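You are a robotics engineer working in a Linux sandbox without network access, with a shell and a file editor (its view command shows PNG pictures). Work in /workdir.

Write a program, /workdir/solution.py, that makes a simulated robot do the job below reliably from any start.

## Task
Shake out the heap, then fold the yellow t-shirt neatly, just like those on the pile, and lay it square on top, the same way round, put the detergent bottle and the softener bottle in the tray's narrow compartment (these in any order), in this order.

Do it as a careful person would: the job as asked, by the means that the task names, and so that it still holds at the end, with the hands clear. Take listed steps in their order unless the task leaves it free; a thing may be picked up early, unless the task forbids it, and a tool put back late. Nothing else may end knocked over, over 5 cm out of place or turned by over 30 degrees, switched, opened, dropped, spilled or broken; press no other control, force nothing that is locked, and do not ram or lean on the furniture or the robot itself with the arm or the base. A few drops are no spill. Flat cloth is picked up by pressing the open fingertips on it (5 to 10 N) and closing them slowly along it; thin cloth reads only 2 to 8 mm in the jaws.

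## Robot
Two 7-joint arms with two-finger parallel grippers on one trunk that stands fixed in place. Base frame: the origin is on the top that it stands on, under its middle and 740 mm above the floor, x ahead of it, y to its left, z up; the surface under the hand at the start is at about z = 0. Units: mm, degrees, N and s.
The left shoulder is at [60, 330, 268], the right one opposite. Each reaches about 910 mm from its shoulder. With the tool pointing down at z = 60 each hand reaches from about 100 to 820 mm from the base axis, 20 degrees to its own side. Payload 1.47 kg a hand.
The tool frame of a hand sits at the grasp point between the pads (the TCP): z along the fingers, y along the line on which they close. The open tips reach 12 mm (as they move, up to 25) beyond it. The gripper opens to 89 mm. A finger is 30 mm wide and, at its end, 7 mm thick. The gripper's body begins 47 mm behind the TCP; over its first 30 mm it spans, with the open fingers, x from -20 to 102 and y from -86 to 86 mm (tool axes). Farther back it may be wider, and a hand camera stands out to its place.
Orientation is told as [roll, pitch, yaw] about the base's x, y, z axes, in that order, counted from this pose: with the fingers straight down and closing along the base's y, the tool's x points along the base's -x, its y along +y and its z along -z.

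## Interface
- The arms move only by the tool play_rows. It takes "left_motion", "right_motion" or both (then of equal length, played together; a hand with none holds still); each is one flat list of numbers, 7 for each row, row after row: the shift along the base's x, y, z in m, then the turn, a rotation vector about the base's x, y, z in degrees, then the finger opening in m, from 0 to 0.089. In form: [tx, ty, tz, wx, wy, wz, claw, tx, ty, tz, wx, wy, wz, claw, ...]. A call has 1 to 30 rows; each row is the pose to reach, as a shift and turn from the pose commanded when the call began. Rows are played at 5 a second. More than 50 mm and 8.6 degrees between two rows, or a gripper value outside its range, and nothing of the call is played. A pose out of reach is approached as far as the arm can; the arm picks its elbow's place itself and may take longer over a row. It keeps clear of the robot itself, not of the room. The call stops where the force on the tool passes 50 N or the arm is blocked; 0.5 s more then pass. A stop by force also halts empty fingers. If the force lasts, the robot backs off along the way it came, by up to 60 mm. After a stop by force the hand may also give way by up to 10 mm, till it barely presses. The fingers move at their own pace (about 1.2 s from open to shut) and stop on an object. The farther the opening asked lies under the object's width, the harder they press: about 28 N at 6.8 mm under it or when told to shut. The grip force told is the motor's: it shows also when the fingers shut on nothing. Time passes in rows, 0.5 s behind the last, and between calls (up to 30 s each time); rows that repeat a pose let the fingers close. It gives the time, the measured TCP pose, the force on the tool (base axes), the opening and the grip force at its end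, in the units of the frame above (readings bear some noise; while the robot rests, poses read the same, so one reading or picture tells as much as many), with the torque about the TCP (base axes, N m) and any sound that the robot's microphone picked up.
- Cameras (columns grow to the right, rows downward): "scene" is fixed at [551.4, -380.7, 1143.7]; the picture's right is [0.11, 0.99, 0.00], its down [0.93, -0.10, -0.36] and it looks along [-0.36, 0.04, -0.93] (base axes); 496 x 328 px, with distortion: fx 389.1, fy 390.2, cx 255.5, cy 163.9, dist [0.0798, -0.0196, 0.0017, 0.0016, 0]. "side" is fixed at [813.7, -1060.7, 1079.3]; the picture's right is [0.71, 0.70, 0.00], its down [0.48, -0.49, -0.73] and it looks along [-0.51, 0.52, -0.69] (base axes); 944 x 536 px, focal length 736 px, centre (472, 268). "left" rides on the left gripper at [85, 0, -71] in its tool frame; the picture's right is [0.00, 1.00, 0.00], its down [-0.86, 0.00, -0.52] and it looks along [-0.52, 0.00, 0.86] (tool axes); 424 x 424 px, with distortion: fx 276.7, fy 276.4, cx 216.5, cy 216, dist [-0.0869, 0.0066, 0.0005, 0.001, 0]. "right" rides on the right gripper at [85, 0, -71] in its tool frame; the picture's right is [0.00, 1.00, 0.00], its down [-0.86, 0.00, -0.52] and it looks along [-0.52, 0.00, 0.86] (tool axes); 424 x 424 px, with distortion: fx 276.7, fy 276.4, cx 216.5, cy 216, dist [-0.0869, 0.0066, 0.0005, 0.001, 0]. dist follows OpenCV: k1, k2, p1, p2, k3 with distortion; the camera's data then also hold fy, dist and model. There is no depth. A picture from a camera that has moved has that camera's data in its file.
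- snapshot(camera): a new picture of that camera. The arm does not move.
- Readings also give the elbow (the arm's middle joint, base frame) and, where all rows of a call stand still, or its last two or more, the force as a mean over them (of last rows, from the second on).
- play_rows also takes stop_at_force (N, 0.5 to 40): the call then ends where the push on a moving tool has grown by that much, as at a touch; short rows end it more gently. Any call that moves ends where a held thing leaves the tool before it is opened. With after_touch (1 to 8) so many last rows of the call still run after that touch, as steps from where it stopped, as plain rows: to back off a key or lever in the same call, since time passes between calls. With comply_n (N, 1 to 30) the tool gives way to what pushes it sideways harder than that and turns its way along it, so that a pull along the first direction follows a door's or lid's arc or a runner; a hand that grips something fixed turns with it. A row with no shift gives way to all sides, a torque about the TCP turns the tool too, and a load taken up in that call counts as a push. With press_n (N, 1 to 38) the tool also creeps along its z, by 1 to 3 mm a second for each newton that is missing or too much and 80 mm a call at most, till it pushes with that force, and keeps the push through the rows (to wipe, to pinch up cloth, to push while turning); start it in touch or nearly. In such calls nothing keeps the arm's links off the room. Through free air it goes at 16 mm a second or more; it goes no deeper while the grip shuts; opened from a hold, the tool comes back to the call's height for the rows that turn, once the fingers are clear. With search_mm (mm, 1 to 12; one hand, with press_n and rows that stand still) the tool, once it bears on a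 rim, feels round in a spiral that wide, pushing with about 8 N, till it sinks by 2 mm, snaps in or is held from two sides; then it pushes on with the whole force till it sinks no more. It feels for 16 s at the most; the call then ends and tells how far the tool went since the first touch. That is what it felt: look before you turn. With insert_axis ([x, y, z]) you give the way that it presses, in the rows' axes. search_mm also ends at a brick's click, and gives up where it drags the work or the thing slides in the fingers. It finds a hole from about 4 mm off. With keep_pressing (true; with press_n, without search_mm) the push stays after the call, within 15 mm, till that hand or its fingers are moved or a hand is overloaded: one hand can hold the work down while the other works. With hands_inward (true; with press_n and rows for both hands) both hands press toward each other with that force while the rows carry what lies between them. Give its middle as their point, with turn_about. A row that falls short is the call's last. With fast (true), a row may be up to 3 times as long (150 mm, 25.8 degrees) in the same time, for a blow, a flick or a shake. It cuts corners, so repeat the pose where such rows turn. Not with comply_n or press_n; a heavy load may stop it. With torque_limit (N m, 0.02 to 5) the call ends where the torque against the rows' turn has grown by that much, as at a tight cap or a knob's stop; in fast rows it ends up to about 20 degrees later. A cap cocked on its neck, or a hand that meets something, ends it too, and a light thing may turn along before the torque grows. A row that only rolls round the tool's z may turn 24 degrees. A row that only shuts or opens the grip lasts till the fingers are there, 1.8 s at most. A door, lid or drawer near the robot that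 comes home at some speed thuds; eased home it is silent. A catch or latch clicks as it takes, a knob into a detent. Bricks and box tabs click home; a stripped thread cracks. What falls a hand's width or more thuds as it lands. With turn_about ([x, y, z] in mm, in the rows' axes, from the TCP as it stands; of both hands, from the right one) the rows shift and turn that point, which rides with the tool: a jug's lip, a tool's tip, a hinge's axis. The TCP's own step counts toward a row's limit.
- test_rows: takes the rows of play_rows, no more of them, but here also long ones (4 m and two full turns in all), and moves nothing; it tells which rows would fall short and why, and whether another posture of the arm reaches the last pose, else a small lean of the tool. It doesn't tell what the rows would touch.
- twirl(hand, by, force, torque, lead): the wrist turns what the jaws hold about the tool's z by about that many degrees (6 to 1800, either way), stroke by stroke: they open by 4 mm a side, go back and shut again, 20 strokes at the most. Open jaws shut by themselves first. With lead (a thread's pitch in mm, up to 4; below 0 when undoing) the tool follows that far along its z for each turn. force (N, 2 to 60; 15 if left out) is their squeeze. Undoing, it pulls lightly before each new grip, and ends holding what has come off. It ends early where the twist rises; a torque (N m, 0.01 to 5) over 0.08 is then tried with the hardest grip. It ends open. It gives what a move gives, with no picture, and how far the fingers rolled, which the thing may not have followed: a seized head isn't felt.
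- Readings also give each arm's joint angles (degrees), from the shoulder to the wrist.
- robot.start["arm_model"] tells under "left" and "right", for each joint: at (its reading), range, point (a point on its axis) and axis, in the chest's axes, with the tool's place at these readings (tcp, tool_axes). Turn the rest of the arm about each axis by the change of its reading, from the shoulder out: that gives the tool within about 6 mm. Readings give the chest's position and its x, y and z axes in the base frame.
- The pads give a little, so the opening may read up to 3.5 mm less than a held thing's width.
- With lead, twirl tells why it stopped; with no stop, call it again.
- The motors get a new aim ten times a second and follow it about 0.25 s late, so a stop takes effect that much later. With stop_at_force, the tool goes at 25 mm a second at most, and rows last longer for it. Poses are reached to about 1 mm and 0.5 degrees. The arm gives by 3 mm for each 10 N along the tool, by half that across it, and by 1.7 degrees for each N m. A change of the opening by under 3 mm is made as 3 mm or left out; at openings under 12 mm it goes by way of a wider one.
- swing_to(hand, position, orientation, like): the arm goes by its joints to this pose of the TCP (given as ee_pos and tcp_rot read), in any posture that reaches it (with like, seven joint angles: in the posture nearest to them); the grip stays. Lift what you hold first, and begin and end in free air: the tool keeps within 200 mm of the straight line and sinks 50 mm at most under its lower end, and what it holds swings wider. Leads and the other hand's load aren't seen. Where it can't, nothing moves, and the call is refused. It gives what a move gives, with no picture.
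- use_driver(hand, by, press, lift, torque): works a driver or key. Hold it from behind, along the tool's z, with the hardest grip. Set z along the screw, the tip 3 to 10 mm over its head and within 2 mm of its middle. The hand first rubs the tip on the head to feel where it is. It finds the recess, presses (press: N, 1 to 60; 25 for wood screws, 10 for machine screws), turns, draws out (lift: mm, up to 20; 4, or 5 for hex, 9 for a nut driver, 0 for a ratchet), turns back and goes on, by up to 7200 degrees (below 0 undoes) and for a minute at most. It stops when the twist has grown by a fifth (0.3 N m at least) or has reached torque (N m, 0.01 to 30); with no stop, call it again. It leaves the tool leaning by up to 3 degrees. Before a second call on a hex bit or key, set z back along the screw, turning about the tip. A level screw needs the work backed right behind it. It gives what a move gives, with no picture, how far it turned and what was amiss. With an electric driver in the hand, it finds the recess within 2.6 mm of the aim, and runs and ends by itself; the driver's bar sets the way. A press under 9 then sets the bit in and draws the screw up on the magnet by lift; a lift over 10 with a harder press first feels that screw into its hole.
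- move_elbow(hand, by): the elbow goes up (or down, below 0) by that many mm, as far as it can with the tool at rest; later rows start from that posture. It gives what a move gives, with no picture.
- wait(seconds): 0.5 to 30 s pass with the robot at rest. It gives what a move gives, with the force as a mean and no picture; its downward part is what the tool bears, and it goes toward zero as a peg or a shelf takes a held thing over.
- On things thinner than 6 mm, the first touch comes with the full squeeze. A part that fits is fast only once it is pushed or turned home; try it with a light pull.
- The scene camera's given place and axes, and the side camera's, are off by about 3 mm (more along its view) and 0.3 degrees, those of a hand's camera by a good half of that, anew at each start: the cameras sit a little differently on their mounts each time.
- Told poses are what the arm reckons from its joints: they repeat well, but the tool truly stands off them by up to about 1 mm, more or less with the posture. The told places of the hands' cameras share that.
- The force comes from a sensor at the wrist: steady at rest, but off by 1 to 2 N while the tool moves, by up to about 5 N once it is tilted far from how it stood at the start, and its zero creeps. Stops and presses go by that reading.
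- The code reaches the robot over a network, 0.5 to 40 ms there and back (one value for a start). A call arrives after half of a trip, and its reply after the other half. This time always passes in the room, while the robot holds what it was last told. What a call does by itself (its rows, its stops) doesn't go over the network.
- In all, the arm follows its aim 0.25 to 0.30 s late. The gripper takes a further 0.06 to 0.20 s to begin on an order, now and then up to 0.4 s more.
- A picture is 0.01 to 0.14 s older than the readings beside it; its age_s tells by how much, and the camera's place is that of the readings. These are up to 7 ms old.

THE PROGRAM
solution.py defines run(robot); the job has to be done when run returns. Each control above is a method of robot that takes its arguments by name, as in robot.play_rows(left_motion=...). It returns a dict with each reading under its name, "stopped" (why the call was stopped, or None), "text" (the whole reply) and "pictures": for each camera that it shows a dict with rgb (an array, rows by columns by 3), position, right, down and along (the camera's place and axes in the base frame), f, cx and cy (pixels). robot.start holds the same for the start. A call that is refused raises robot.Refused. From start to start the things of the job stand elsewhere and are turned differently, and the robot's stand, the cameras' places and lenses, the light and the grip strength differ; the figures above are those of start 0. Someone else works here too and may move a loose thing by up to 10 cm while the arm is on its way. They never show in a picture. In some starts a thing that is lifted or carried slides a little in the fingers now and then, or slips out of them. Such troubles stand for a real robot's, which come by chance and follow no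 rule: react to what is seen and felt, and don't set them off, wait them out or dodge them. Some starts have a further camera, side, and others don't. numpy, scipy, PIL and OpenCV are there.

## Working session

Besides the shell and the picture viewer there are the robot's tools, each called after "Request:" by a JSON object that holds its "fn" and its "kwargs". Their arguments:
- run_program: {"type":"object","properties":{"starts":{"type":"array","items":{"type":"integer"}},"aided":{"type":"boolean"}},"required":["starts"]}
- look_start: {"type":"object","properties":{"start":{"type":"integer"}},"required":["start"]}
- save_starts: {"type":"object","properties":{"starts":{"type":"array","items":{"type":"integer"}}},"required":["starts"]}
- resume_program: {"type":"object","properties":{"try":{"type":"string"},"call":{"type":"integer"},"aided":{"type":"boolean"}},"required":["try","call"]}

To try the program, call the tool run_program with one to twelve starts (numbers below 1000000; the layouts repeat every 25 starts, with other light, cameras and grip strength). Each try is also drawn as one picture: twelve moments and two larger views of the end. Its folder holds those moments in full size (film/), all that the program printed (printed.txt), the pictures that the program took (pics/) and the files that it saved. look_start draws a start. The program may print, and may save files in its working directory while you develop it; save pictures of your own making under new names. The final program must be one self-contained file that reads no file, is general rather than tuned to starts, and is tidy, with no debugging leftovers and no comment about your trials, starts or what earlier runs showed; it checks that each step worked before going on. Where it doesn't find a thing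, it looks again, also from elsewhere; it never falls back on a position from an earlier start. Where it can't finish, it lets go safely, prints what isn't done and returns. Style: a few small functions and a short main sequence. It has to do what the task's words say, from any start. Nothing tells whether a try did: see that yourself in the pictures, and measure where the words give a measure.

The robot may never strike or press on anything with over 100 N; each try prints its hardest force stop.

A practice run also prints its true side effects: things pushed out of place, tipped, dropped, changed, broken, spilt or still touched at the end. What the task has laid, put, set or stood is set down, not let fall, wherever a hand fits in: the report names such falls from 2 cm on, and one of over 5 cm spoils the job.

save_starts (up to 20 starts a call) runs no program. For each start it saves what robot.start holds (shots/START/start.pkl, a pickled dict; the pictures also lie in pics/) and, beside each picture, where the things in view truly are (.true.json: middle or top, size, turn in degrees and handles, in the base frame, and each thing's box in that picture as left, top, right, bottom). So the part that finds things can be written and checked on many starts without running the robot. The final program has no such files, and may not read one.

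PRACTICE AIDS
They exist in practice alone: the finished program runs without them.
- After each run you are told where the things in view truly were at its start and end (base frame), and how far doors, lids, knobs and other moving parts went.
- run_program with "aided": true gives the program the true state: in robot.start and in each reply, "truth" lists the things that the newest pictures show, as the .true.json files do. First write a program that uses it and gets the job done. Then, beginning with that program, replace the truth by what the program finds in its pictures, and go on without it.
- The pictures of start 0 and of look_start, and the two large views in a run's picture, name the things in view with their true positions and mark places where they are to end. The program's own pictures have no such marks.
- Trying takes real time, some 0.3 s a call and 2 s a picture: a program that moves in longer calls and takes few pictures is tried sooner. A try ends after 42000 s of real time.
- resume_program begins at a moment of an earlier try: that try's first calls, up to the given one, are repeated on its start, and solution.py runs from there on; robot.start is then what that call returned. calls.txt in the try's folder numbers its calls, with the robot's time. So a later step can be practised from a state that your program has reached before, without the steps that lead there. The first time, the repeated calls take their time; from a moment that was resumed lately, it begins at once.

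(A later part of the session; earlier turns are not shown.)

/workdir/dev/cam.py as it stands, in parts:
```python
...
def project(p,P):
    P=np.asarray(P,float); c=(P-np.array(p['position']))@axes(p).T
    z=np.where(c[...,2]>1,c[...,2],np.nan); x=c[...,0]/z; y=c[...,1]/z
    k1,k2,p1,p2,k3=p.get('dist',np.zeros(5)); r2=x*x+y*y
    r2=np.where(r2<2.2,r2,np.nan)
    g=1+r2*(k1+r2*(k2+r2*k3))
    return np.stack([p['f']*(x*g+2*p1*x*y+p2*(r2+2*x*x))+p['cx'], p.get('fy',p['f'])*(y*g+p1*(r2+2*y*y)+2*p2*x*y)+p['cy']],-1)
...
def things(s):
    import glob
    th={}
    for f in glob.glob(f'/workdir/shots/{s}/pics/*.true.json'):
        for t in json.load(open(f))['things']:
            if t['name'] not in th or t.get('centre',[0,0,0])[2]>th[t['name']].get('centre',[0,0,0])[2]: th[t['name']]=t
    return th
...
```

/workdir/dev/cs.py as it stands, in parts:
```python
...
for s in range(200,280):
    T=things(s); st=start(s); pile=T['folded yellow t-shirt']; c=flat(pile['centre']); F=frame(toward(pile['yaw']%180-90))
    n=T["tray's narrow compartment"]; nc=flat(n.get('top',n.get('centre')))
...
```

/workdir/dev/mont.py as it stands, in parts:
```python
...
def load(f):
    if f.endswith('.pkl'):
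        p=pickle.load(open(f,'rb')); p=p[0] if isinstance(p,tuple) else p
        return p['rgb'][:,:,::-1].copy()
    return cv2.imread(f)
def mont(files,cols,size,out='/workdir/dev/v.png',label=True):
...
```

```bash
cd /workdir; cat solution.py | sed -n 1,430p
```

```text
"""Shakes out a t-shirt, folds it onto the pile in the tray and stands two bottles beside it.

Lengths are in mm, angles in degrees, places in the base frame. The shirt is stretched by its
cuffs, laid flat by its hem and halved. Then it is lifted by one side fold and rolled onto the
pile, which makes the other side fold.
"""
from contextlib import suppress

import cv2
import numpy as np
from numpy.linalg import norm
from scipy import ndimage as ndi
from scipy.spatial.transform import Rotation as Rot

HANDS = ('left', 'right')
SHOULDER = {'left': np.array([60, 330, 268.0]), 'right': np.array([60, -330, 268.0])}
CAMERA = np.array([85, 0, -71.0])    # a hand's camera in its tool frame
FINGER = 25                          # nearly shut fingertips beyond the TCP
OPEN = 89
CREEP, SLOW, BRISK, FAST = (10, 8), (45, 8), (70, 12), (100, 22)    # mm and degrees a row
TWISTED = 50                         # roll of the upper arm that calls for a new posture
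SHIRT_ATTEMPTS, BOTTLE_ATTEMPTS = 6, 24
UP, LEFT, LEVEL = np.array([0, 0, 1.0]), np.array([0, 1.0, 0]), np.zeros(3)
LEANS = np.array(sorted(range(-56, 70), key=abs))
LEAN_GRID = np.array(sorted(((x, y, 0) for x in range(-60, 61, 2) for y in range(-60, 61, 2)), key=norm))

SHIRT_WIDTH = 315
FOLDED_WIDTH, FOLDED_LENGTH, PILE_TOP = 189, 229, 46
BULGE = 19                           # how far a pinched fold spreads once it lies flat
TRAY_WIDTH, TRAY_RIM, NARROW_MIDDLE = 240, 16, 38
BOTTLE_WIDTH, BOTTLE_SHOULDER, BOTTLE_TOP, CAP_WIDTH = 48, 88, 127, 25
BOTTLE_GRIP, CARRY, ABOVE_BOTTLE = 68, 103, 165    # heights of the fingertips
BOTTLES = {'softener bottle': ('pink', 'pink', 'white'),    # the body's shade and hue, and the cap
           'detergent bottle': ('dark', 'brown', 'orange')}


class Failed(Exception):
    """A step did not work out."""


def require(condition, problem):
    if not condition:
        raise Failed(problem)


# ---------------------------------------------------------------- geometry

def vec(x, y, z=0):
    return np.array([x, y, z], float)


def flat(p):
    return vec(p[0], p[1])


def unit(v):
    return v / (norm(v, axis=-1, keepdims=True) + 1e-9)


def leftward(v):
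    return np.cross(UP, v)


def frame(v):
    return np.array([v, leftward(v)])


def heading(v):
    return np.degrees(np.arctan2(v[1], v[0]))


def toward(angle):
    return vec(np.cos(np.radians(angle)), np.sin(np.radians(angle)))


def wrap(angle):
    return (angle + 180) % 360 - 180


def tilt(lean):
    return Rot.from_rotvec([lean[1], -lean[0], 0], degrees=True)


def tool(yaw, lean):
    """Tool axes: the camera on the side `yaw`, the fingers leaning toward `lean` by its length."""
    return tilt(lean) * Rot.from_euler('xz', [180, yaw], degrees=True)


def wrist(hand, tip, lean):
    """The wrist's middle seen from the shoulder, and the tool's axis; for one lean or many."""
    size = norm(lean, axis=-1, keepdims=True) + 1e-9
    axis = np.cos(np.radians(size)) * UP - np.sin(np.radians(size)) * lean / size
    return tip + axis * (247 + FINGER) - SHOULDER[hand], axis


def strain(hand, tip, leans):
    """For each lean, by how much the arm overreaches or swings its elbow back toward the wall."""
    upper_arm, forearm, wrist_offset = 298, 351, 76
    joint, axis = wrist(hand, tip, leans)
    out = unit(joint * (1, 1, 0))
    joint = joint - wrist_offset * unit(out - (out * axis).sum(1, keepdims=True) * axis)
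    reach = norm(joint, axis=1)
    bend = np.arccos(np.clip((upper_arm ** 2 + reach ** 2 - forearm ** 2) / (2 * upper_arm * reach), -1, 1))
    rise = np.arctan2(joint[:, 2], (joint * out).sum(1)) + bend
    return np.maximum([185 - reach, reach - 628, -85 - upper_arm * np.cos(rise)], 0).sum(0)


def at(hand, tip, yaw=None, grip=None, lean=LEVEL):
    """A waypoint (fingertips, yaw, lean, opening), leaning as much more as the reach demands."""
    out = unit(flat(tip - SHOULDER[hand]))
    leans = lean + out * LEANS[:, None]
    return tip, heading(out) if yaw is None else yaw, leans[np.argmin(strain(hand, tip, leans))], grip


def crowded(tips):
    return len(tips) == 2 and norm(tips['left'] - tips['right']) < 190


def together(tips, yaws, grip):
    """Waypoints for one hand or both; hands that are close lean apart to keep the wrists clear."""
    leans = dict.fromkeys(tips, LEVEL)
    if crowded(tips):
        gap = flat(tips['left'] - tips['right'])
        apart = unit(gap) * np.clip((185 - norm(gap)) / 4, 0, 8)
        choices = {'left': LEAN_GRID - apart, 'right': LEAN_GRID + apart}
        best = np.argmin(sum(strain(hand, tips[hand], choices[hand]) for hand in HANDS))
        leans = {hand: choices[hand][best] for hand in HANDS}
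    return {hand: at(hand, tips[hand], yaws[hand], grip, leans[hand]) for hand in tips}


def jaws_along(hand, tip, direction):
    """The yaw nearest to the wrist's middle with which the jaws close along `direction`."""
    out = heading(tip - SHOULDER[hand])
    return out + (heading(direction) - out) % 180 - 90


def looking(eye, direction, down):
    """The waypoint that puts a hand's camera at `eye`, looking so many degrees down."""
    yaw, lean = direction + 180, toward(direction) * (59 - down)
    return eye + tool(yaw, lean).apply(FINGER * UP - CAMERA), yaw, lean, OPEN


MIDDLE_VIEW = looking(vec(560, -280, 565), 180, 63)
END_VIEW = looking(vec(480, -560, 480), 180, 72)
TRAY_VIEW = looking(vec(470, 155, 480), 180, 75)
MIDWAY, GATE = vec(410, -330), vec(285, -115)    # the bottles' way, wide of the right arm's base
FREE_SPOT = vec(380, -200)
LEFT_ASIDE = at('left', vec(370, 480, 330), grip=OPEN)


# ---------------------------------------------------------------- arms

class Arms:
    """Moves the hands through waypoints. None in a waypoint keeps the value before it."""

    def __init__(self, robot):
        self.robot, self.state = robot, dict(robot.start)
        self.grip = dict.fromkeys(HANDS, OPEN)

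    def read(self, hand, name):
        return np.array(self.state[f'{hand}_{name}'], float)

    def axes(self, hand):
        return Rot.from_euler('xyz', self.read(hand, 'tcp_rot'), degrees=True) * tool(180, LEVEL)

    def pose(self, hand):
        axes = self.axes(hand)
        z = axes.apply(UP)
        lean = unit(flat(z)) * np.degrees(np.arccos(min(-z[2], 1)))
        yaw = heading((tilt(lean).inv() * axes).apply([1, 0, 0]))
        return self.read(hand, 'ee_pos') + FINGER * z, yaw, lean, self.grip[hand]

    def tip(self, hand):
        return self.pose(hand)[0]

    def yaw(self, hand):
        return self.pose(hand)[1]

    def holds(self, hand):
        return self.read(hand, 'grip_width') > self.grip[hand] + 1.3

    def picture(self, camera):
        return self.robot.snapshot(camera=camera)['pictures'][camera]

    def call(self, control, **arguments):
        try:
            reply = getattr(self.robot, control)(**arguments)
        except self.robot.Refused as refusal:
            with suppress(self.robot.Refused):    # a call that was broken off may have moved the arms
                self.state.update(self.robot.wait(seconds=0.5))
            raise Failed(refusal) from refusal
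        self.state.update(reply)
        return reply['stopped']

    def play(self, rows, **options):
        """Plays poses as rows. Tells whether a wanted touch ended them; any other stop fails."""
        for first in range(0, max(map(len, rows.values())), 30):
            motion = {}
            for hand, poses in rows.items():
                start, back = self.read(hand, 'ee_pos'), self.axes(hand).inv()
                numbers = []
                for tip, yaw, lean, self.grip[hand] in poses[first:first + 30]:
                    axes = tool(yaw, lean)
                    shift = tip - FINGER * axes.apply(UP) - start
                    numbers += [*shift / 1000, *(axes * back).as_rotvec(degrees=True), self.grip[hand] / 1000]
                motion[hand + '_motion'] = list(map(float, numbers))
            stopped = self.call('play_rows', **motion, **options)
            if stopped:
                require('stop_at_force' in options, stopped)
                return True
        return False

    def move(self, pace, ways, **options):
        """Takes the hands through their lists of waypoints in step."""
        rows = {hand: [self.pose(hand)] for hand in ways}
        for k in range(max(map(len, ways.values()))):
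            ends = {hand: [old if new is None else new for old, new in zip(rows[hand][-1], way[min(k, len(way) - 1)])]
                    for hand, way in ways.items()}
            least = max(norm(ends[hand][0] - rows[hand][-1][0]) for hand in ways) // pace[0]
            for count in range(max(int(least), 1), 200):
                legs = {hand: between(hand, rows[hand][-1], ends[hand], count) for hand in ways}
                if all(within(pace, a, b) for leg in legs.values() for a, b in zip(leg, leg[1:])):
                    break
            for hand in ways:
                rows[hand] += legs[hand][1:]
        return self.play({hand: poses[1:] for hand, poses in rows.items()}, fast=pace[0] > 50, **options)

    def unwind(self, hand):
        """Brings an arm whose upper arm has rolled far round back to its plain posture."""
        if abs(self.read(hand, 'joint angles')[2]) > TWISTED:
            self.call('swing_to', hand=hand, position=self.read(hand, 'ee_pos').tolist(),
                      orientation=self.read(hand, 'tcp_rot').tolist(), like=[0, 0, 0, 90, 0, 90, 0])


def between(hand, start, end, count):
    """The start and `count` poses on to the end; the wrist never rolls through its joint's limit."""
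    side = [heading(wrist(hand, pose[0], pose[2])[0]) for pose in (start, end)]
    roll = wrap(side[1] - side[0]) + wrap(end[1] - side[1]) - wrap(start[1] - side[0])
    return [start] + [at(hand, start[0] + t * (end[0] - start[0]), start[1] + t * roll, end[3],
                         start[2] + t * (end[2] - start[2])) for t in np.arange(1, count + 1) / count]


def within(pace, start, end):
    a, b = tool(*start[1:3]), tool(*end[1:3])
    step = end[0] - start[0] - FINGER * (b.apply(UP) - a.apply(UP))
    return norm(step) <= pace[0] and np.degrees((b * a.inv()).magnitude()) <= pace[1]


class Pair:
    """Both hands, holding one cloth, moved by the point midway between them."""

    def __init__(self, arms, span=None):
        gap = flat(arms.tip('left') - arms.tip('right'))
        self.arms, self.span, self.turn = arms, span or norm(gap), heading(gap)
        self.middle = (arms.tip('left') + arms.tip('right')) / 2
        self.yaws = {hand: arms.yaw(hand) - self.turn for hand in HANDS}

    def move(self, pace, middles, turn=None):
        by = 0 if turn is None else wrap(turn - self.turn) / len(middles)
        steps = []
        for self.middle in middles:
            self.turn += by
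            half = toward(self.turn) * self.span / 2
            steps.append(together({'left': self.middle + half, 'right': self.middle - half},
                                  {hand: self.turn + self.yaws[hand] for hand in HANDS}, 0))
        self.arms.move(pace, {hand: [step[hand] for step in steps] for hand in HANDS})
        require(all(map(self.arms.holds, HANDS)), 'the shirt left a hand')

    def stretch(self):
        for _ in range(7):
            pull = (self.arms.read('right', 'ft_force') - self.arms.read('left', 'ft_force')) @ toward(self.turn) / 2
            if pull > 1.5:
                break
            self.span += 30 if pull < 0.6 else 15
            self.move(SLOW, [self.middle])
        self.span -= 10


# ---------------------------------------------------------------- seeing

CELL = 2.0
GRID = np.stack(np.meshgrid(np.arange(-260, 720, CELL), np.arange(-860, 460, CELL), [0.0], indexing='ij'), -1)[:, :, 0]
ANYWHERE = np.ones(GRID.shape[:2], bool)
WORK_AREA = GRID[..., 1] < -12
TABLE = (abs(GRID[..., 0] - 395) < 250) & (abs(GRID[..., 1] + 240) < 580)
TRAY_AREA = abs(GRID[..., 1] - 160) < 220


def project(picture, points):
    axes = np.array([picture['right'], picture['down'], picture['along']])
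    local = (points - np.array(picture['position'])) @ axes.T
    depth = np.where(local[..., 2] > 1, local[..., 2], np.nan)
    x, y = local[..., 0] / depth, local[..., 1] / depth
    k1, k2, p1, p2, k3 = picture.get('dist', np.zeros(5))
    r2 = np.where(x * x + y * y < 2.2, x * x + y * y, np.nan)
    gain = 1 + r2 * (k1 + r2 * (k2 + r2 * k3))
    u = picture['f'] * (x * gain + 2 * p1 * x * y + p2 * (r2 + 2 * x * x)) + picture['cx']
    v = picture.get('fy', picture['f']) * (y * gain + p1 * (r2 + 2 * y * y) + 2 * p2 * x * y) + picture['cy']
    return np.nan_to_num(np.stack([u, v], -1), nan=-99).astype(np.float32)


def from_above(picture, height):
    """The picture's colours on the grid, taken to lie at that height; black where unseen."""
    pixels = project(picture, GRID + height * UP)
    rgb = cv2.remap(picture['rgb'], pixels[..., 0], pixels[..., 1], cv2.INTER_LINEAR)
    return cv2.GaussianBlur(rgb.astype(np.float32), (0, 0), 0.7)


def yellow(rgb):
    r, g, b = np.moveaxis(rgb, -1, 0)
    return (b + 2 < 0.28 * (r + g)) & (g > 0.58 * r) & (r > g)


def wooden(rgb):
    r, g, b = np.moveaxis(rgb + 3, -1, 0)
    return (r > 1.25 * b) & (g > 0.55 * r) & (r > 1.05 * g)


def table_colour(picture):
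    """The table top is the least red thing in view."""
    pixels = cv2.blur(picture['rgb'], (7, 7)).reshape(-1, 3) + 4.0
    pixels = pixels[pixels[:, 1] > 0.5 * np.median(pixels[:, 1])]
    order = np.argsort(pixels[:, 0] / pixels[:, 1])
    return np.median(pixels[order[len(order) // 10:len(order) // 3]], 0)


def bottle_colours(picture, height):
    """Masks of the bottles' colours, judged against the table top to cancel the light's tint."""
    r, g, b = np.moveaxis(np.log((from_above(picture, height) + 4) / table_colour(picture)), -1, 0)
    red, blue = r - g, b - g
    earthy = abs(blue + 0.2) < 0.3
    return {'white': (abs(red - 0.2) < 0.13) & (abs(blue) < 0.17) & (g > -0.8),
            'pink': (abs(red - 0.58) < 0.25) & (blue > 0),
            'orange': (red > 0.1) & (blue < 0.3 * g - 0.22),
            'brown': earthy & (red > 0.5),
            'dark': earthy & (red > np.interp(g, [-1.1, -0.3], [0.3, 0.5]))}


def largest(mask):
    labels, _ = ndi.label(ndi.binary_opening(mask))
    return ndi.binary_fill_holes(labels == 1 + np.argmax(np.bincount(labels.ravel(), minlength=2)[1:]))


def area(mask):
    return mask.sum() * CELL ** 2


def edges(points, direction, trim=0.15):
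    """The median near and far edges of a cloth along `direction`."""
    require(len(points) > 100, 'an edge of the shirt is missing')
    along, lane = points @ direction, (points @ leftward(direction) // 6).astype(int)
    lanes = np.unique(lane)
    lanes = lanes[int(trim * len(lanes)):len(lanes) - int(trim * len(lanes))]
    return np.median(ndi.minimum(along, lane, lanes)), np.median(ndi.maximum(along, lane, lanes))


def match(mask, depth, angles, size, allowed=ANYWHERE):
    """Fits an edge pattern to the mask's outline and gives (score, origin, direction).

    depth(along, across) is how far a point lies inside the pattern, NaN where it has no say.
    """
    best = -1, LEVEL, LEVEL
    if not mask.any():
        return best
    window = np.s_[max(rows.min() - 10, 0):rows.max() + 10, max(columns.min() - 10, 0):columns.max() + 10]
    half = int(size / CELL)
    image = np.pad(mask[window] * np.float32(2) - 1, half, constant_values=-1)
    x, y = np.mgrid[-half:half + 1, -half:half + 1] * CELL
    for direction in map(toward, angles):
        inside = np.nan_to_num(depth(direction[0] * x + direction[1] * y, direction[0] * y - direction[1] * x), nan=99)
        weight = np.where(abs(inside) < 20, np.clip(inside / 3, -1, 1), 0).astype(np.float32)
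        score = cv2.matchTemplate(image, weight, cv2.TM_CCORR) / abs(weight).sum() * allowed[window]
        if score.max() > best[0]:
            best = score.max(), GRID[window][np.unravel_index(score.argmax(), score.shape)], direction
    return best


def square_end(width, length):
    return lambda along, across: np.where(along < length, np.minimum(along, width / 2 - abs(across)), np.nan)


def collar_end(along, across):
    outline = np.interp(abs(across), [0, 35, 48, 54, 62, 135], [16, 12, 0, 0, 12, 43])
    return np.where(abs(across) < 95, along - outline, np.nan)


class Shirt:
    """The yellow cloth in a picture: its outline, its points and the print on its chest."""

    def __init__(self, picture, height=3, region=WORK_AREA):
        cloth = yellow(from_above(picture, height)) & region
        self.mask = largest(cloth)
        self.points = GRID[self.mask]
        self.print = ndi.binary_opening(self.mask & ~cloth)
        self.face_up = area(largest(self.print)) > 1500

    def chest(self):
        """The middle of the print."""
        require(self.face_up, 'the front of the shirt does not show')
        return GRID[self.print].mean(0)

    def tip(self, side):
        """The corner that sticks out most toward that side, and the way in from it."""
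        points = self.points[norm(self.points - flat(SHOULDER['right']), axis=1) > 215]
        require(len(points) > 500, 'the shirt is not to be seen')
        offsets = points - points.mean(0)
        out = norm(offsets, axis=1) + offsets @ side
        tip = points[(out > out.max() - 2.5) & (norm(points - points[out.argmax()], axis=1) < 40)].mean(0)
        return tip, unit(points[norm(points - tip, axis=1) < 22].mean(0) - tip)

    def middle(self, origin, direction, distance):
        """The middle and the width of the cloth that far from the origin."""
        line, across = origin + direction * distance, leftward(direction)
        near, far = edges(self.points[abs((self.points - line) @ direction) < 20], across)
        return line + across * ((near + far) / 2 - line @ across), far - near


def find_tray(picture):
    """The middle of the narrow compartment and the tray's direction from there."""
    tray = largest(wooden(from_above(picture, TRAY_RIM)) & TRAY_AREA)
    score, end, along = match(tray, square_end(TRAY_WIDTH, 110), range(-35, 36), 180)
    require(score > 0.7, 'the tray is not to be seen')
    return end + along * NARROW_MIDDLE, along


class Pile:
    """The shirts on the tray: their middle, and their bounds and top print in the tray's axes."""

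    def __init__(self, picture, height):
```

```bash
cd /workdir; cat solution.py | sed -n 430,850p
```

```text
    def __init__(self, picture, height):
        origin, self.along = find_tray(picture)
        shirt, axes = Shirt(picture, height, TRAY_AREA), frame(self.along)
        require(area(shirt.mask) > 0.7 * FOLDED_WIDTH * FOLDED_LENGTH, 'the pile is not to be seen')
        far, sides = (edges(shirt.points - origin, axis, 0.25) for axis in axes)
        self.middle = origin + (far[1] - FOLDED_LENGTH / 2, np.mean(sides)) @ axes
        self.bounds = np.percentile((shirt.points - origin) @ axes.T, [0.2, 99.8], axis=0)
        self.chest = axes @ (shirt.chest() - origin)


def share(mask, width):
    """How much of a disc of that width, round each cell, the mask fills."""
    reach = np.arange(-15, 16) * CELL
    disc = np.clip((width / 2 - np.hypot(*np.meshgrid(reach, reach))) / CELL + 0.5, 0, 1)
    return cv2.filter2D(mask.astype(np.float32), -1, disc / disc.sum())


def find_standing(picture, name, region):
    """The best score for that bottle's cap standing above its shoulder, and its foot there."""
    body, hue, cap = BOTTLES[name]
    top, shoulder = (bottle_colours(picture, height) for height in (BOTTLE_TOP, BOTTLE_SHOULDER))
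    fits = [share(top[cap], CAP_WIDTH), share(shoulder[body] | shoulder[cap], BOTTLE_WIDTH),
            share(shoulder[body], BOTTLE_WIDTH) / 0.4, share(shoulder[hue], BOTTLE_WIDTH) / 0.3]
    score = np.prod(np.clip(fits, 0, 1), 0) * region
    return score.max(), GRID[score >= 0.99 * score.max()].mean(0)


def find_lying(picture, name, region):
    """The best score for that bottle lying, its middle there and the direction of its cap."""
    body, _, cap = BOTTLES[name]
    colours = bottle_colours(picture, BOTTLE_WIDTH / 2 + 6)
    parts = {54: 2.5 * (share(colours[cap], CAP_WIDTH) - share(colours[cap], 60)).clip(0),
             33: share(colours[body], CAP_WIDTH), -44: share(colours[body], BOTTLE_WIDTH)}
    best = 0, LEVEL, LEVEL
    for axis in map(toward, range(0, 360, 4)):
        fits = [np.roll(fit, np.round(-place * axis[:2] / CELL).astype(int), (0, 1)) for place, fit in parts.items()]
        score = np.prod(fits, 0) * region
        if score.max() > best[0]:
            best = score.max(), GRID[score >= 0.99 * score.max()].mean(0), axis
    return best


# ---------------------------------------------------------------- handling cloth

def pinch(arms, grips, opening):
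    """Presses the open fingertips on the cloth at each hand's (point, yaw) and shuts them."""
    tips, yaws = ({hand: grip[i] for hand, grip in grips.items()} for i in (0, 1))
    ways = {hand: [pose] for hand, pose in together({h: tips[h] + 80 * UP for h in tips}, yaws, opening).items()}
    if crowded(tips):
        ways['left'].insert(0, at('left', tips['left'] + vec(40, 150, 140), yaws['left'], opening))
    arms.move(FAST, ways)
    poses = together(tips, yaws, opening)
    for force in (7, 9, 10):
        arms.move(SLOW, {hand: [(tip + UP * hover(yaw, lean, opening), yaw, lean, opening)]
                         for hand, (tip, yaw, lean, _) in poses.items()})
        widths = [*range(opening, 12, -8), 0]
        arms.play({hand: [(*arms.pose(hand)[:3], width) for width in widths] for hand in poses}, press_n=force)
        poses = {hand: pose for hand, pose in poses.items() if not arms.holds(hand)}
        if not poses:
            return
        opening += 8
        arms.move(SLOW, {hand: [(None, None, None, opening), (arms.tip(hand) + 25 * UP, None, None, None)] for hand in poses})
    raise Failed('the fingers do not catch the cloth')


def hover(yaw, lean, opening):
    """How high the fingertips' middle is when their lowest corner is just clear of the cloth."""
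    x, y = tool(yaw, lean).apply(np.eye(3)[:2])
    return 3 + 15 * abs(x[2]) + (opening / 2 + 7) * abs(y[2])


def shake(arms, hands, by, times):
    poses = {hand: arms.pose(hand) for hand in hands}
    arms.play({hand: [(tip - drop * UP, *rest) for drop in (by, 0) * times] for hand, (tip, *rest) in poses.items()}, fast=True)


def let_go(arms, hands, away=vec(0, 0, 100), opening=30):
    arms.move(SLOW, {hand: [(None, None, None, opening)] for hand in hands})
    tips, yaws = {hand: arms.tip(hand) + away for hand in hands}, {hand: arms.yaw(hand) for hand in hands}
    ways = {hand: [(arms.tip(hand) + 35 * UP, None, None, None), pose] for hand, pose in together(tips, yaws, opening).items()}
    if crowded(tips):
        ways['left'].append(at('left', tips['left'] + vec(0, 150, 60), yaws['left']))
    arms.move(BRISK, ways)


def put_down(arms):
    """After a mishap: lowers any held cloth onto the free part of the table and lets go."""
    hands = [hand for hand in HANDS if arms.grip[hand] < OPEN]
    if any(map(arms.holds, hands)):
        middle = np.mean([arms.tip(hand) for hand in hands], 0)
        ways = [together({hand: arms.tip(hand) - middle + goal for hand in hands}, {hand: arms.yaw(hand) for hand in hands}, None)
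                for goal in (middle + 40 * UP, vec(400, -250, middle[2] + 40), vec(380, -250, 40))]
        arms.move(SLOW, {hand: [way[hand] for way in ways] for hand in hands})
    if hands:
        let_go(arms, hands)


# ---------------------------------------------------------------- the shirt

def survey(arms, view=MIDDLE_VIEW):
    """Takes both hands up out of the way and gives the right hand's picture."""
    arms.move(FAST, {'left': [TRAY_VIEW], 'right': [view]})
    arms.unwind('right')
    return arms.picture('right')


def look_at_tray(arms, find, *arguments):
    """What `find` makes of the left hand's picture of the tray, looking from elsewhere if need be."""
    for shift in (vec(0, 0), vec(-60, 60, 30), vec(40, -50, 30)):
        if norm(arms.tip('left') - TRAY_VIEW[0] - shift) > 30:
            arms.move(FAST, {'left': [(TRAY_VIEW[0] + shift, *TRAY_VIEW[1:])]})
        try:
            return find(arms.picture('left'), *arguments)
        except Failed as unseen:
            problem = unseen
    raise problem


def take_a_corner(arms, side, on_pile):
    """The right hand pinches a corner on that side of the shirt, or takes it back off the pile."""
    middle, end = (Shirt(survey(arms, view), 20) for view in (MIDDLE_VIEW, END_VIEW))
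    points = GRID[middle.mask | end.mask]
    if len(points) < 2000:
        require(on_pile, 'the shirt is not to be seen')
        points = Shirt(arms.picture('left'), PILE_TOP, TRAY_AREA).points
        require(len(points), 'the shirt is not to be seen')
        arms.move(FAST, {'left': [LEFT_ASIDE]})
        return pinch(arms, {'right': (points.mean(0) + vec(0, -40, PILE_TOP + 16), 0)}, 34)
    eye = vec(points[:, 0].mean() + 80, points[np.argmax(points @ side), 1], 380)
    arms.move(FAST, {'left': [LEFT_ASIDE if side[1] > 0 else TRAY_VIEW],
                     'right': [looking(eye, 180 + 60 * side[1], 70)]})
    tip, inward = Shirt(arms.picture('right')).tip(0.6 * side)
    pinch(arms, {'right': (tip + 7 * inward, jaws_along('right', tip, inward))}, 30)


def round_base(start, end, radius, height):
    """A point on the way from start to end that keeps the right hand off its own base."""
    base = flat(SHOULDER['right'])
    return base + radius * unit(unit(flat(start) - base) + unit(flat(end) - base)) + height * UP


def shake_out(arms):
    """Shakes the shirt by the held corner, takes the corner farthest from it, and lays it stretched."""
    top, corner = vec(400, -330, 625), arms.tip('right')
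    arms.move(BRISK, {'right': [(corner + vec(60, 0, 300), None, None, 0), at('right', round_base(corner, top, 330, 590)), at('right', top, 0)]})
    shake(arms, ['right'], 90, 2)
    trail = [vec(360, -90, 565), vec(360, -90, 475), vec(360, -260, 235), vec(360, -540, 65)]
    arms.move(BRISK, {'right': [at('right', point, 20) for point in trail], 'left': [at('left', vec(340, 220, 420), -50, OPEN)]})
    require(arms.holds('right'), 'the shirt left the hand')
    arms.move(FAST, {'left': [looking(vec(350, -130, 420), 110, 100)]})
    tip, inward = Shirt(arms.picture('left')).tip(4 * LEFT)
    span = norm(flat(tip - arms.tip('right'))) - 35
    require(span > 200, 'the shirt does not unfold')
    pinch(arms, {'left': (tip + 16 * inward, jaws_along('left', tip, inward))}, 34)
    spread(Pair(arms, span))


def spread(pair):
    """Stretches the shirt between the hands and lays it down, drawing it toward the robot."""
    pair.move(BRISK, [vec(430, -270, 395)], 90)
    pair.stretch()
    pair.move(BRISK, [vec(x, -280, z) for x, z in ((510, 395), (510, 315), (400, 145), (215, TRAY_RIM + 6))])
    let_go(pair.arms, HANDS, vec(60, 0, 110))


def find_hem(arms):
    """The hem's middle and the direction up the shirt. Spreads the shirt anew till the hem shows."""
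    for tries_left in (2, 1, 0):
        shirt = Shirt(survey(arms))
        score, hem, up = match(shirt.mask, square_end(SHIRT_WIDTH, 130), range(150, 211, 2), 215)
        if score > 0.8:
            return shirt.middle(hem, up, 35)[0] - 35 * up, up
        require(tries_left, 'the hem does not show')
        # Of a shirt spread by its diagonal, the far corner and the end farther from it are the cuffs.
        far = shirt.tip(vec(2, 0))
        end = max(shirt.tip(4 * LEFT), shirt.tip(-4 * LEFT), key=lambda corner: norm(corner[0] - far[0]))
        corners = dict(zip(HANDS, sorted((far, end), key=lambda corner: -corner[0][1])))
        require(corners['left'][0][1] > -330, 'the shirt does not unfold')
        pinch(arms, {hand: (tip + 14 * inward, jaws_along(hand, tip, inward)) for hand, (tip, inward) in corners.items()}, 34)
        pair = Pair(arms)
        pair.span -= 25
        pair.move(BRISK, [flat(pair.middle) + 150 * UP])
        spread(pair)


def lay_flat(arms):
    """Lifts the shirt by its hem, shakes it and lays it flat with the collar toward the robot."""
    hem, up = find_hem(arms)
    middle, half = hem + 30 * up, leftward(up) * 112
    pinch(arms, {'left': (middle - half, heading(up) - 90), 'right': (middle + half, heading(up) + 90)}, 30)
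    pair, start = Pair(arms), vec(190, -255)
    pair.move(BRISK, [(flat(pair.middle) + vec(260, -255)) / 2 + 270 * UP, vec(260, -255, 490)], 90)
    shake(arms, HANDS, 55, 2)
    pair.move(SLOW, [start + 450 * UP])
    pair.move((55, 12), [start + vec(x, 0, z) for x, z in ((0, 424), (60, 379), (170, 284), (305, 149), (424, 20))])
    let_go(arms, HANDS, vec(-110, 0, 130))
    return Shirt(survey(arms))


def halve(arms, shirt):
    """Lifts the flat shirt across its middle and lays it down with the hem under the collar.

    Gives the print's place from the collar, which tells the collar once the hem lies beneath it.
    """
    chest = shirt.chest()
    score, collar, down = match(shirt.mask, collar_end, range(-14, 15, 2), 120, abs(GRID[..., 1] - chest[1]) < 45)
    require(score > 0.7, 'the collar does not show')
    middle, width = shirt.middle(collar, down, FOLDED_LENGTH - 4)
    require(abs(width - SHIRT_WIDTH) < 25, 'the shirt does not lie flat')
    down = unit(middle - collar)
    half, yaw = leftward(down) * (width / 2 - 32), heading(down) - 90
    pinch(arms, {'left': (middle + half, yaw), 'right': (middle - half, yaw)}, 34)
    pair = Pair(arms)
    pair.move(BRISK, [flat(pair.middle) + 140 * UP, vec(250, -240, 290)], 90)
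    shake(arms, HANDS, 30, 1)
    pair.move(SLOW, [vec(x, -240, z) for x, z in ((225, 250), (290, 200), (385, 100), (490, 14))])
    let_go(arms, HANDS)
    return frame(down) @ (chest - collar)


def stack(arms, chest):
    """Lifts the halved shirt by its left side fold and rolls it onto the pile, which it gives."""
    shirt = Shirt(survey(arms), 8)
    score, end, up = match(shirt.mask, square_end(SHIRT_WIDTH, 45), range(165, 196), 170)
    down, width = -up, shirt.middle(end, up, 25)[1]
    collar = shirt.chest() - chest @ frame(down)
    length, aside = frame(down) @ (end - collar)
    require(score > 0.8 and abs(length - FOLDED_LENGTH) < 18 and abs(aside) < 22 and width < SHIRT_WIDTH + 40,
            'the shirt is not folded in half')
    pile = look_at_tray(arms, Pile, PILE_TOP - 8)
    fold = collar + leftward(down) * (FOLDED_WIDTH / 2 - BULGE)
    near, far, opening = 45, length - 17, 52
    pinch(arms, {'left': (fold + near * down + 3 * UP, heading(down)), 'right': (fold + far * down + 3 * UP, heading(down))}, opening)
    goal, left = pile.middle + pile.along * ((near + far - length) / 2 - 6) + PILE_TOP * UP, leftward(pile.along)
    pair = Pair(arms)
    pair.move(SLOW, [flat(pair.middle) + vec(0, 70, 150), flat(pair.middle) + vec(0, 170, 390)])
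    pair.move(BRISK, [(pair.middle + goal + 350 * UP) / 2, goal + 139 * left + 341 * UP], heading(pile.along) + 180)
    shake(arms, HANDS, 20, 1)
    out = (84, 293), (-16, 218), (-116, 143), (-168, 115)
    back = (-125, 161), (-60, 164), (-8, 102), (16, 51), (57, 24)
    for way in (out, back):
        pair.move(SLOW, [goal + left * y + UP * z for y, z in way])
    let_go(arms, HANDS, 120 * UP, 40)
    return pile


def check_stack(arms, before):
    """Makes sure that the shirt covers the pile as it was, the same way round; gives the new pile."""
    survey(arms)
    after = look_at_tray(arms, Pile, PILE_TOP + 12)
    require(abs(after.bounds - before.bounds).max() < 22 and abs(after.chest - before.chest).max() < 24,
            'the shirt does not lie square on the pile')
    return after


def pat_down(arms, pile):
    """Pats the three folds of the top shirt flat with the left hand's fingertips."""
    inside, clear = FOLDED_WIDTH / 2 - 24, PILE_TOP + 60
    side = [(along, inside) for along in (-85, -30, 30, 88)]
    for spot in side + [(90, 0)] + [(along, -across) for along, across in reversed(side)]:
        point = pile.middle + spot @ frame(pile.along)
        arms.move(BRISK, {'left': [at('left', point + z * UP, heading(pile.along), 14) for z in (clear, clear - 30)]})
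        arms.move(CREEP, {'left': [at('left', point + (PILE_TOP - 4) * UP, heading(pile.along))]}, stop_at_force=7)
        arms.move(SLOW, {'left': [at('left', point + clear * UP, heading(pile.along))]})


def fold_shirt(arms):
    side, pile = -LEFT, None
    for _ in range(SHIRT_ATTEMPTS):
        try:
            take_a_corner(arms, side, pile is not None)
            side, pile = -LEFT, None
            shake_out(arms)
            shirt = lay_flat(arms)
            if not shirt.face_up:
                side = LEFT    # starting again from the other sleeve turns it over
            pile = stack(arms, halve(arms, shirt))
            pat_down(arms, check_stack(arms, pile))
            check_stack(arms, pile)
            return
        except Failed as problem:
            print('Starting the shirt again:', problem)
            with suppress(Failed):
                put_down(arms)
    raise Failed('the shirt could not be folded neatly onto the pile')


# ---------------------------------------------------------------- the bottles

def look_around(arms):
    return [survey(arms, END_VIEW), arms.picture('left'), survey(arms, MIDDLE_VIEW)]


def locate(pictures, find):
    """What `find` tells of each bottle in the picture where it fits best, if it fits well enough."""
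    best = {name: max((find(picture, name, TABLE) for picture in pictures), key=lambda fit: fit[0]) for name in BOTTLES}
    return {name: fit[1] for name, fit in best.items() if fit[0] > 0.5}


def look_closely(arms, name, place, radius):
    """The foot of the bottle that should stand within that radius, under the right hand."""
    score, foot = find_standing(arms.picture('right'), name, norm(GRID - place, axis=-1) < radius)
    require(score > 0.3, f'the {name} does not stand where it should')
    return foot


def make_room(arms, place):
    """Takes the left hand away if the right one is to work near the tray."""
    if place[1] > MIDWAY[1]:
        arms.move(FAST, {'left': [LEFT_ASIDE], 'right': [at('right', MIDWAY + 300 * UP)]})


def grip_bottle(arms):
    arms.play({'right': [(*arms.pose('right')[:3], BOTTLE_WIDTH + play) for play in (8, -8, -8)]})
    require(arms.holds('right'), 'the fingers missed it')


def take_bottle(arms, name, foot, others):
    """Grips the bottle from above, with the jaws clear of the others, and lifts it a little."""
    make_room(arms, foot)
    near = [other - foot for other in others if norm(other - foot) < 130]
    yaw = jaws_along('right', foot, leftward(near[0]) if near else vec(1, 0))
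    for _ in range(5):
        arms.move(FAST, {'right': [at('right', foot + ABOVE_BOTTLE * UP, yaw, BOTTLE_WIDTH + 34)]})
        aim, foot = foot, look_closely(arms, name, foot, 150)
        if norm(foot - aim) < 10:
            break
    blocked = arms.move(SLOW, {'right': [at('right', foot + z * UP, yaw) for z in (ABOVE_BOTTLE - 25, BOTTLE_GRIP)]}, stop_at_force=6)
    require(not blocked, 'the fingers met something on their way down')
    grip_bottle(arms)
    arms.move(SLOW, {'right': [at('right', foot + CARRY * UP, yaw)]})


def carry(arms, points, yaw):
    arms.move(SLOW, {'right': [at('right', point + CARRY * UP, yaw) for point in points]})
    require(arms.holds('right'), 'it left the hand')


def stand_in_tray(arms, name, offset):
    """Carries the held bottle to the narrow compartment and stands it that far left of the middle."""
    here = flat(arms.tip('right'))
    onward = [point for point in (MIDWAY, GATE) if point[1] > here[1] + 60]
    carry(arms, [here] + (onward or [vec(here[0], GATE[1])]), 90)
    tray, along = look_at_tray(arms, find_tray)
    slot = tray + leftward(along) * offset
    arms.move(FAST, {'left': [LEFT_ASIDE]})
    carry(arms, [tray - 170 * leftward(along), slot], heading(along) + 90)
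    set_down(arms)
    look_closely(arms, name, slot, 20)


def set_down(arms):
    """Lowers a held bottle till it stands, lets go and rises clear of it."""
    here = flat(arms.tip('right'))
    if arms.holds('right') and arms.grip['right'] < BOTTLE_WIDTH:
        arms.move(CREEP, {'right': [(here + 10 * UP, None, None, None)]}, stop_at_force=3)
    arms.play({'right': [(*arms.pose('right')[:3], BOTTLE_WIDTH + play) for play in (12, 32)]})
    arms.move(SLOW, {'right': [(here + (ABOVE_BOTTLE + 25) * UP, None, None, None)]})


def stand_up(arms, name, place):
    """Looks straight down at the bottle. If it lies, stands it on the free table and says so."""
    make_room(arms, place)
    arms.move(FAST, {'right': [looking(place + 400 * UP, heading(SHOULDER['right'] - place), 85)]})
    score, middle, axis = find_lying(arms.picture('right'), name, norm(GRID - place, axis=-1) < 120)
    if score < 0.5:
        return False
    high, low = (at('right', middle + z * UP, heading(axis), BOTTLE_WIDTH + 28, -20 * axis) for z in (ABOVE_BOTTLE + 35, 11))
    arms.move(FAST, {'right': [high, (middle + 65 * UP, *low[1:])]})
    if arms.move(SLOW, {'right': [low]}, stop_at_force=6):
        arms.move(SLOW, {'right': [(arms.tip('right') + 5 * UP, None, None, None)]})
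    grip_bottle(arms)
    turn = [(FREE_SPOT + z * UP, 120, lean * toward(120), None) for z, lean in ((60, -20), (100, 70))]
    arms.move(SLOW, {'right': [(middle + 45 * UP, None, None, None), *turn]})
    set_down(arms)
    return True


def stow_bottles(arms):
    """Stands both bottles in the narrow compartment, always the one nearer to it first."""
    waiting, slots, mishap = set(BOTTLES), [28, -62], False
    for _ in range(BOTTLE_ATTEMPTS):
        try:
            pictures = look_around(arms)
            suspects = locate(pictures, find_lying) if mishap else {}
            fallen = next((name for name, place in suspects.items() if stand_up(arms, name, place)), None)
            mishap = False
            if fallen:
                waiting.add(fallen)
                continue
            feet = locate(pictures, find_standing)
            require(waiting & set(feet), 'no bottle is to be seen')
            name = max(waiting & set(feet), key=lambda name: feet[name][1] + 0.3 * feet[name][0])
            take_bottle(arms, name, feet.pop(name), feet.values())
            stand_in_tray(arms, name, slots[-len(waiting)])
            waiting.remove(name)
        except Failed as problem:
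            print('Going for a bottle again:', problem)
            mishap = True
            if arms.tip('right')[2] < ABOVE_BOTTLE:
                with suppress(Failed):
                    set_down(arms)
        if not waiting:
            return
    raise Failed(f'the {" and the ".join(waiting)} could not be put in the tray')


def run(robot):
    arms = Arms(robot)
    for step in (fold_shirt, stow_bottles, survey):
        try:
            step(arms)
        except Failed as problem:
            print('Not done:', problem)
```

```bash
cd /workdir/dev; cat mont.py; ls ../runs/026_start303/pics | tail -20; cat ../runs/026_start303/pics/$(ls ../runs/026_start303/pics | grep left.json | tail -1); ls ../runs/026_start303/film; cat ../runs/026_start303/printed.txt | head -60
```

```text
import sys,cv2,numpy as np,pickle
def load(f):
    if f.endswith('.pkl'):
        p=pickle.load(open(f,'rb')); p=p[0] if isinstance(p,tuple) else p
        return p['rgb'][:,:,::-1].copy()
    return cv2.imread(f)
def mont(files,cols,size,out='/workdir/dev/v.png',label=True):
    ims=[]
    for f in files:
        crop=None
        if isinstance(f,str):
            name=f
            if '@' in f: f,c=f.split('@'); crop=list(map(int,c.split(',')))
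            try: im=load(f)
            except Exception: im=None
            if im is None: im=np.zeros((10,10,3),np.uint8)
        else: im=f; name=''
        if crop: im=im[crop[1]:crop[3],crop[0]:crop[2]]
        s=size/max(im.shape[:2]); im=cv2.resize(im,None,fx=s,fy=s,interpolation=cv2.INTER_CUBIC if s>1 else cv2.INTER_AREA)
        if label: cv2.putText(im,name.replace('runs/','').replace('pics/','').split('@')[0][-30:],(3,12),0,0.4,(255,255,255),1)
        ims.append(im)
    rows=[]
    for i in range(0,len(ims),cols):
        r=ims[i:i+cols]; H=max(a.shape[0] for a in r)
        r=np.hstack([np.pad(a,((0,H-a.shape[0]),(0,0),(0,0))) for a in r]); rows.append(r)
    W=max(r.shape[1] for r in rows)
    cv2.imwrite(out,np.vstack([np.pad(r,((0,0),(0,W-r.shape[1]),(0,0))) for r in rows]))
if __name__=='__main__': mont(sys.argv[3:],int(sys.argv[1]),int(sys.argv[2]))
150_left.json
150_left.png
152_right.json
152_right.png
155_right.json
155_right.png
163_right.json
163_right.png
164_left.json
164_left.png
166_right.json
166_right.png
168_right.json
168_right.png
175_left.json
175_left.png
182_right.json
182_right.png
184_right.json
184_right.png
{"position": [473.9, 152.3, 477.9], "right": [0.0034, -0.9998, -0.0166], "down": [-0.9565, -0.0081, 0.2916], "along": [-0.2917, 0.015, -0.9564], "f": 276.7, "cx": 216.5, "cy": 216.0, "fy": 276.4, "dist": [-0.0869, 0.0066, 0.0005, 0.001, 0], "model": "radial", "age_s": 0.033}00_0s.png
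01_18s.png
02_44s.png
03_65s.png
04_92s.png
05_114s.png
06_135s.png
07_159s.png
08_188s.png
09_211s.png
10_250s.png
11_285s.png
Going for a bottle again: stopped in row 1 (right hand): the held thing left the tool; the commanded pose is now the measured one
Going for a bottle again: stopped in row 1 (right hand): the held thing left the tool; the commanded pose is now the measured one
```

```bash
cd /workdir/dev; cat > endv2.py <<'EOF'
import sys,glob,json
from cam import *
from mont import mont
from scipy import ndimage as ndi
def pile(s):
    t=things(int(s)%25)['folded yellow t-shirt']; return np.array(t['centre'][:2],float), t['yaw']%180-90
def pic(f):
    p=json.load(open(f[:-4]+'.json')); p['rgb']=cv2.imread(f)[:,:,::-1].copy(); return p
def lastleft(run,s):
    fs=sorted(glob.glob(f'/workdir/runs/{run}_start{s}/pics/*_left.png'))
    good=[f for f in fs if np.linalg.norm(np.array(json.load(open(f[:-4]+'.json'))['position'])-[470,155,480])<40]
    return good
def view(run,s,which=-1,z=58,half=170,res=0.7):
    f=lastleft(run,s)[which]; p=pic(f)
    n=int(2*half/res)
    c,a=pile(s); g=np.array([np.cos(np.radians(a)),np.sin(np.radians(a))]); e=np.array([-g[1],g[0]])
    U,V=np.meshgrid(np.arange(n)*res-half,np.arange(n)*res-half,indexing='ij')
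    P=np.dstack([c+U[...,None]*g+V[...,None]*e,np.full_like(U,z)])
    uv=np.nan_to_num(project(p,P),nan=-99).astype(np.float32)
    rgb=cv2.remap(p['rgb'],uv[...,0],uv[...,1],cv2.INTER_CUBIC)
    r,gg,b=np.moveaxis(cv2.GaussianBlur(rgb.astype(np.float32),(0,0),1.5),-1,0)
    m=(b+2<0.28*(r+gg))&(gg>0.58*r)&(r>gg)
    lab,_=ndi.label(ndi.binary_opening(m,iterations=3)); m=ndi.binary_fill_holes(lab==1+np.argmax(np.bincount(lab.ravel())[1:]))
    print(s,f[-12:], 'along %.0f %.0f  across %.0f %.0f'%(U[m].min()+114.5,U[m].max()-114.5,V[m].min()+94.5,V[m].max()-94.5))
    im=rgb[:,:,::-1]
    im=np.clip(255*(im/np.percentile(im,99.5))**1.0,0,255).astype(np.uint8).copy()
    px=lambda u,v:(int((v+half)/res),int((u+half)/res))
    cv2.rectangle(im,px(-114.5,-94.5),px(114.5,94.5),(255,0,0),1); cv2.rectangle(im,px(-139.5,-119.5),px(139.5,119.5),(0,0,255),1)
    cv2.putText(im,f'{s} {f[-12:]}',(3,14),0,0.5,(255,255,255),1)
    return im
if __name__=='__main__':
    run,starts,cols,size=sys.argv[1:5]
    mont([view(run,s,res=340/int(size)) for s in starts.split(',')],int(cols),int(size))
EOF
python3 endv2.py 026 300,301,302,303,304,305 3 520
```

```text
300 149_left.png along -2 6  across 2 2
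301 151_left.png along 3 7  across 10 13
302 150_left.png along -3 6  across 9 14
303 175_left.png along -3 3  across -1 -0
304 185_left.png along -3 2  across -5 -11
305 151_left.png along -3 5  across 2 8
```

View /workdir/dev/v.png

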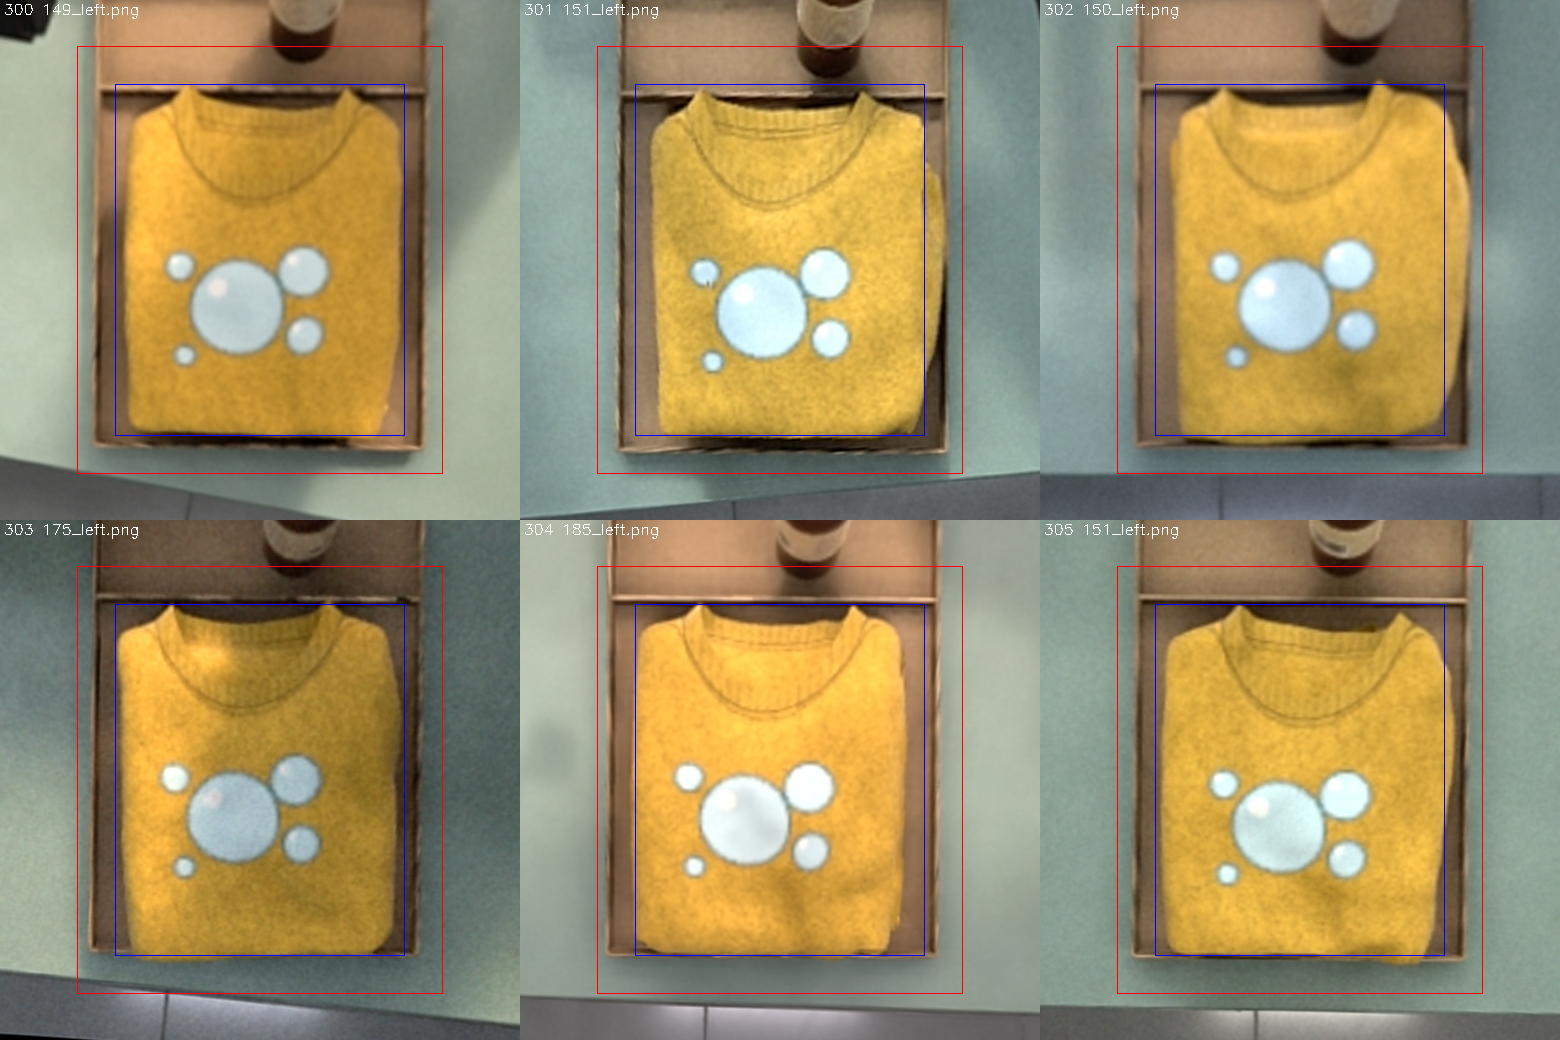

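```bash
cd /workdir/dev; python3 endv2.py 026 306,307,308,309,310,311 3 520
```

```text
306 153_left.png along 1 10  across -0 12
307 166_left.png along -2 4  across 4 4
308 151_left.png along -9 -3  across -0 4
309 168_left.png along -4 6  across 6 8
310 186_left.png along -4 9  across 4 0
311 155_left.png along 5 8  across 6 2
```

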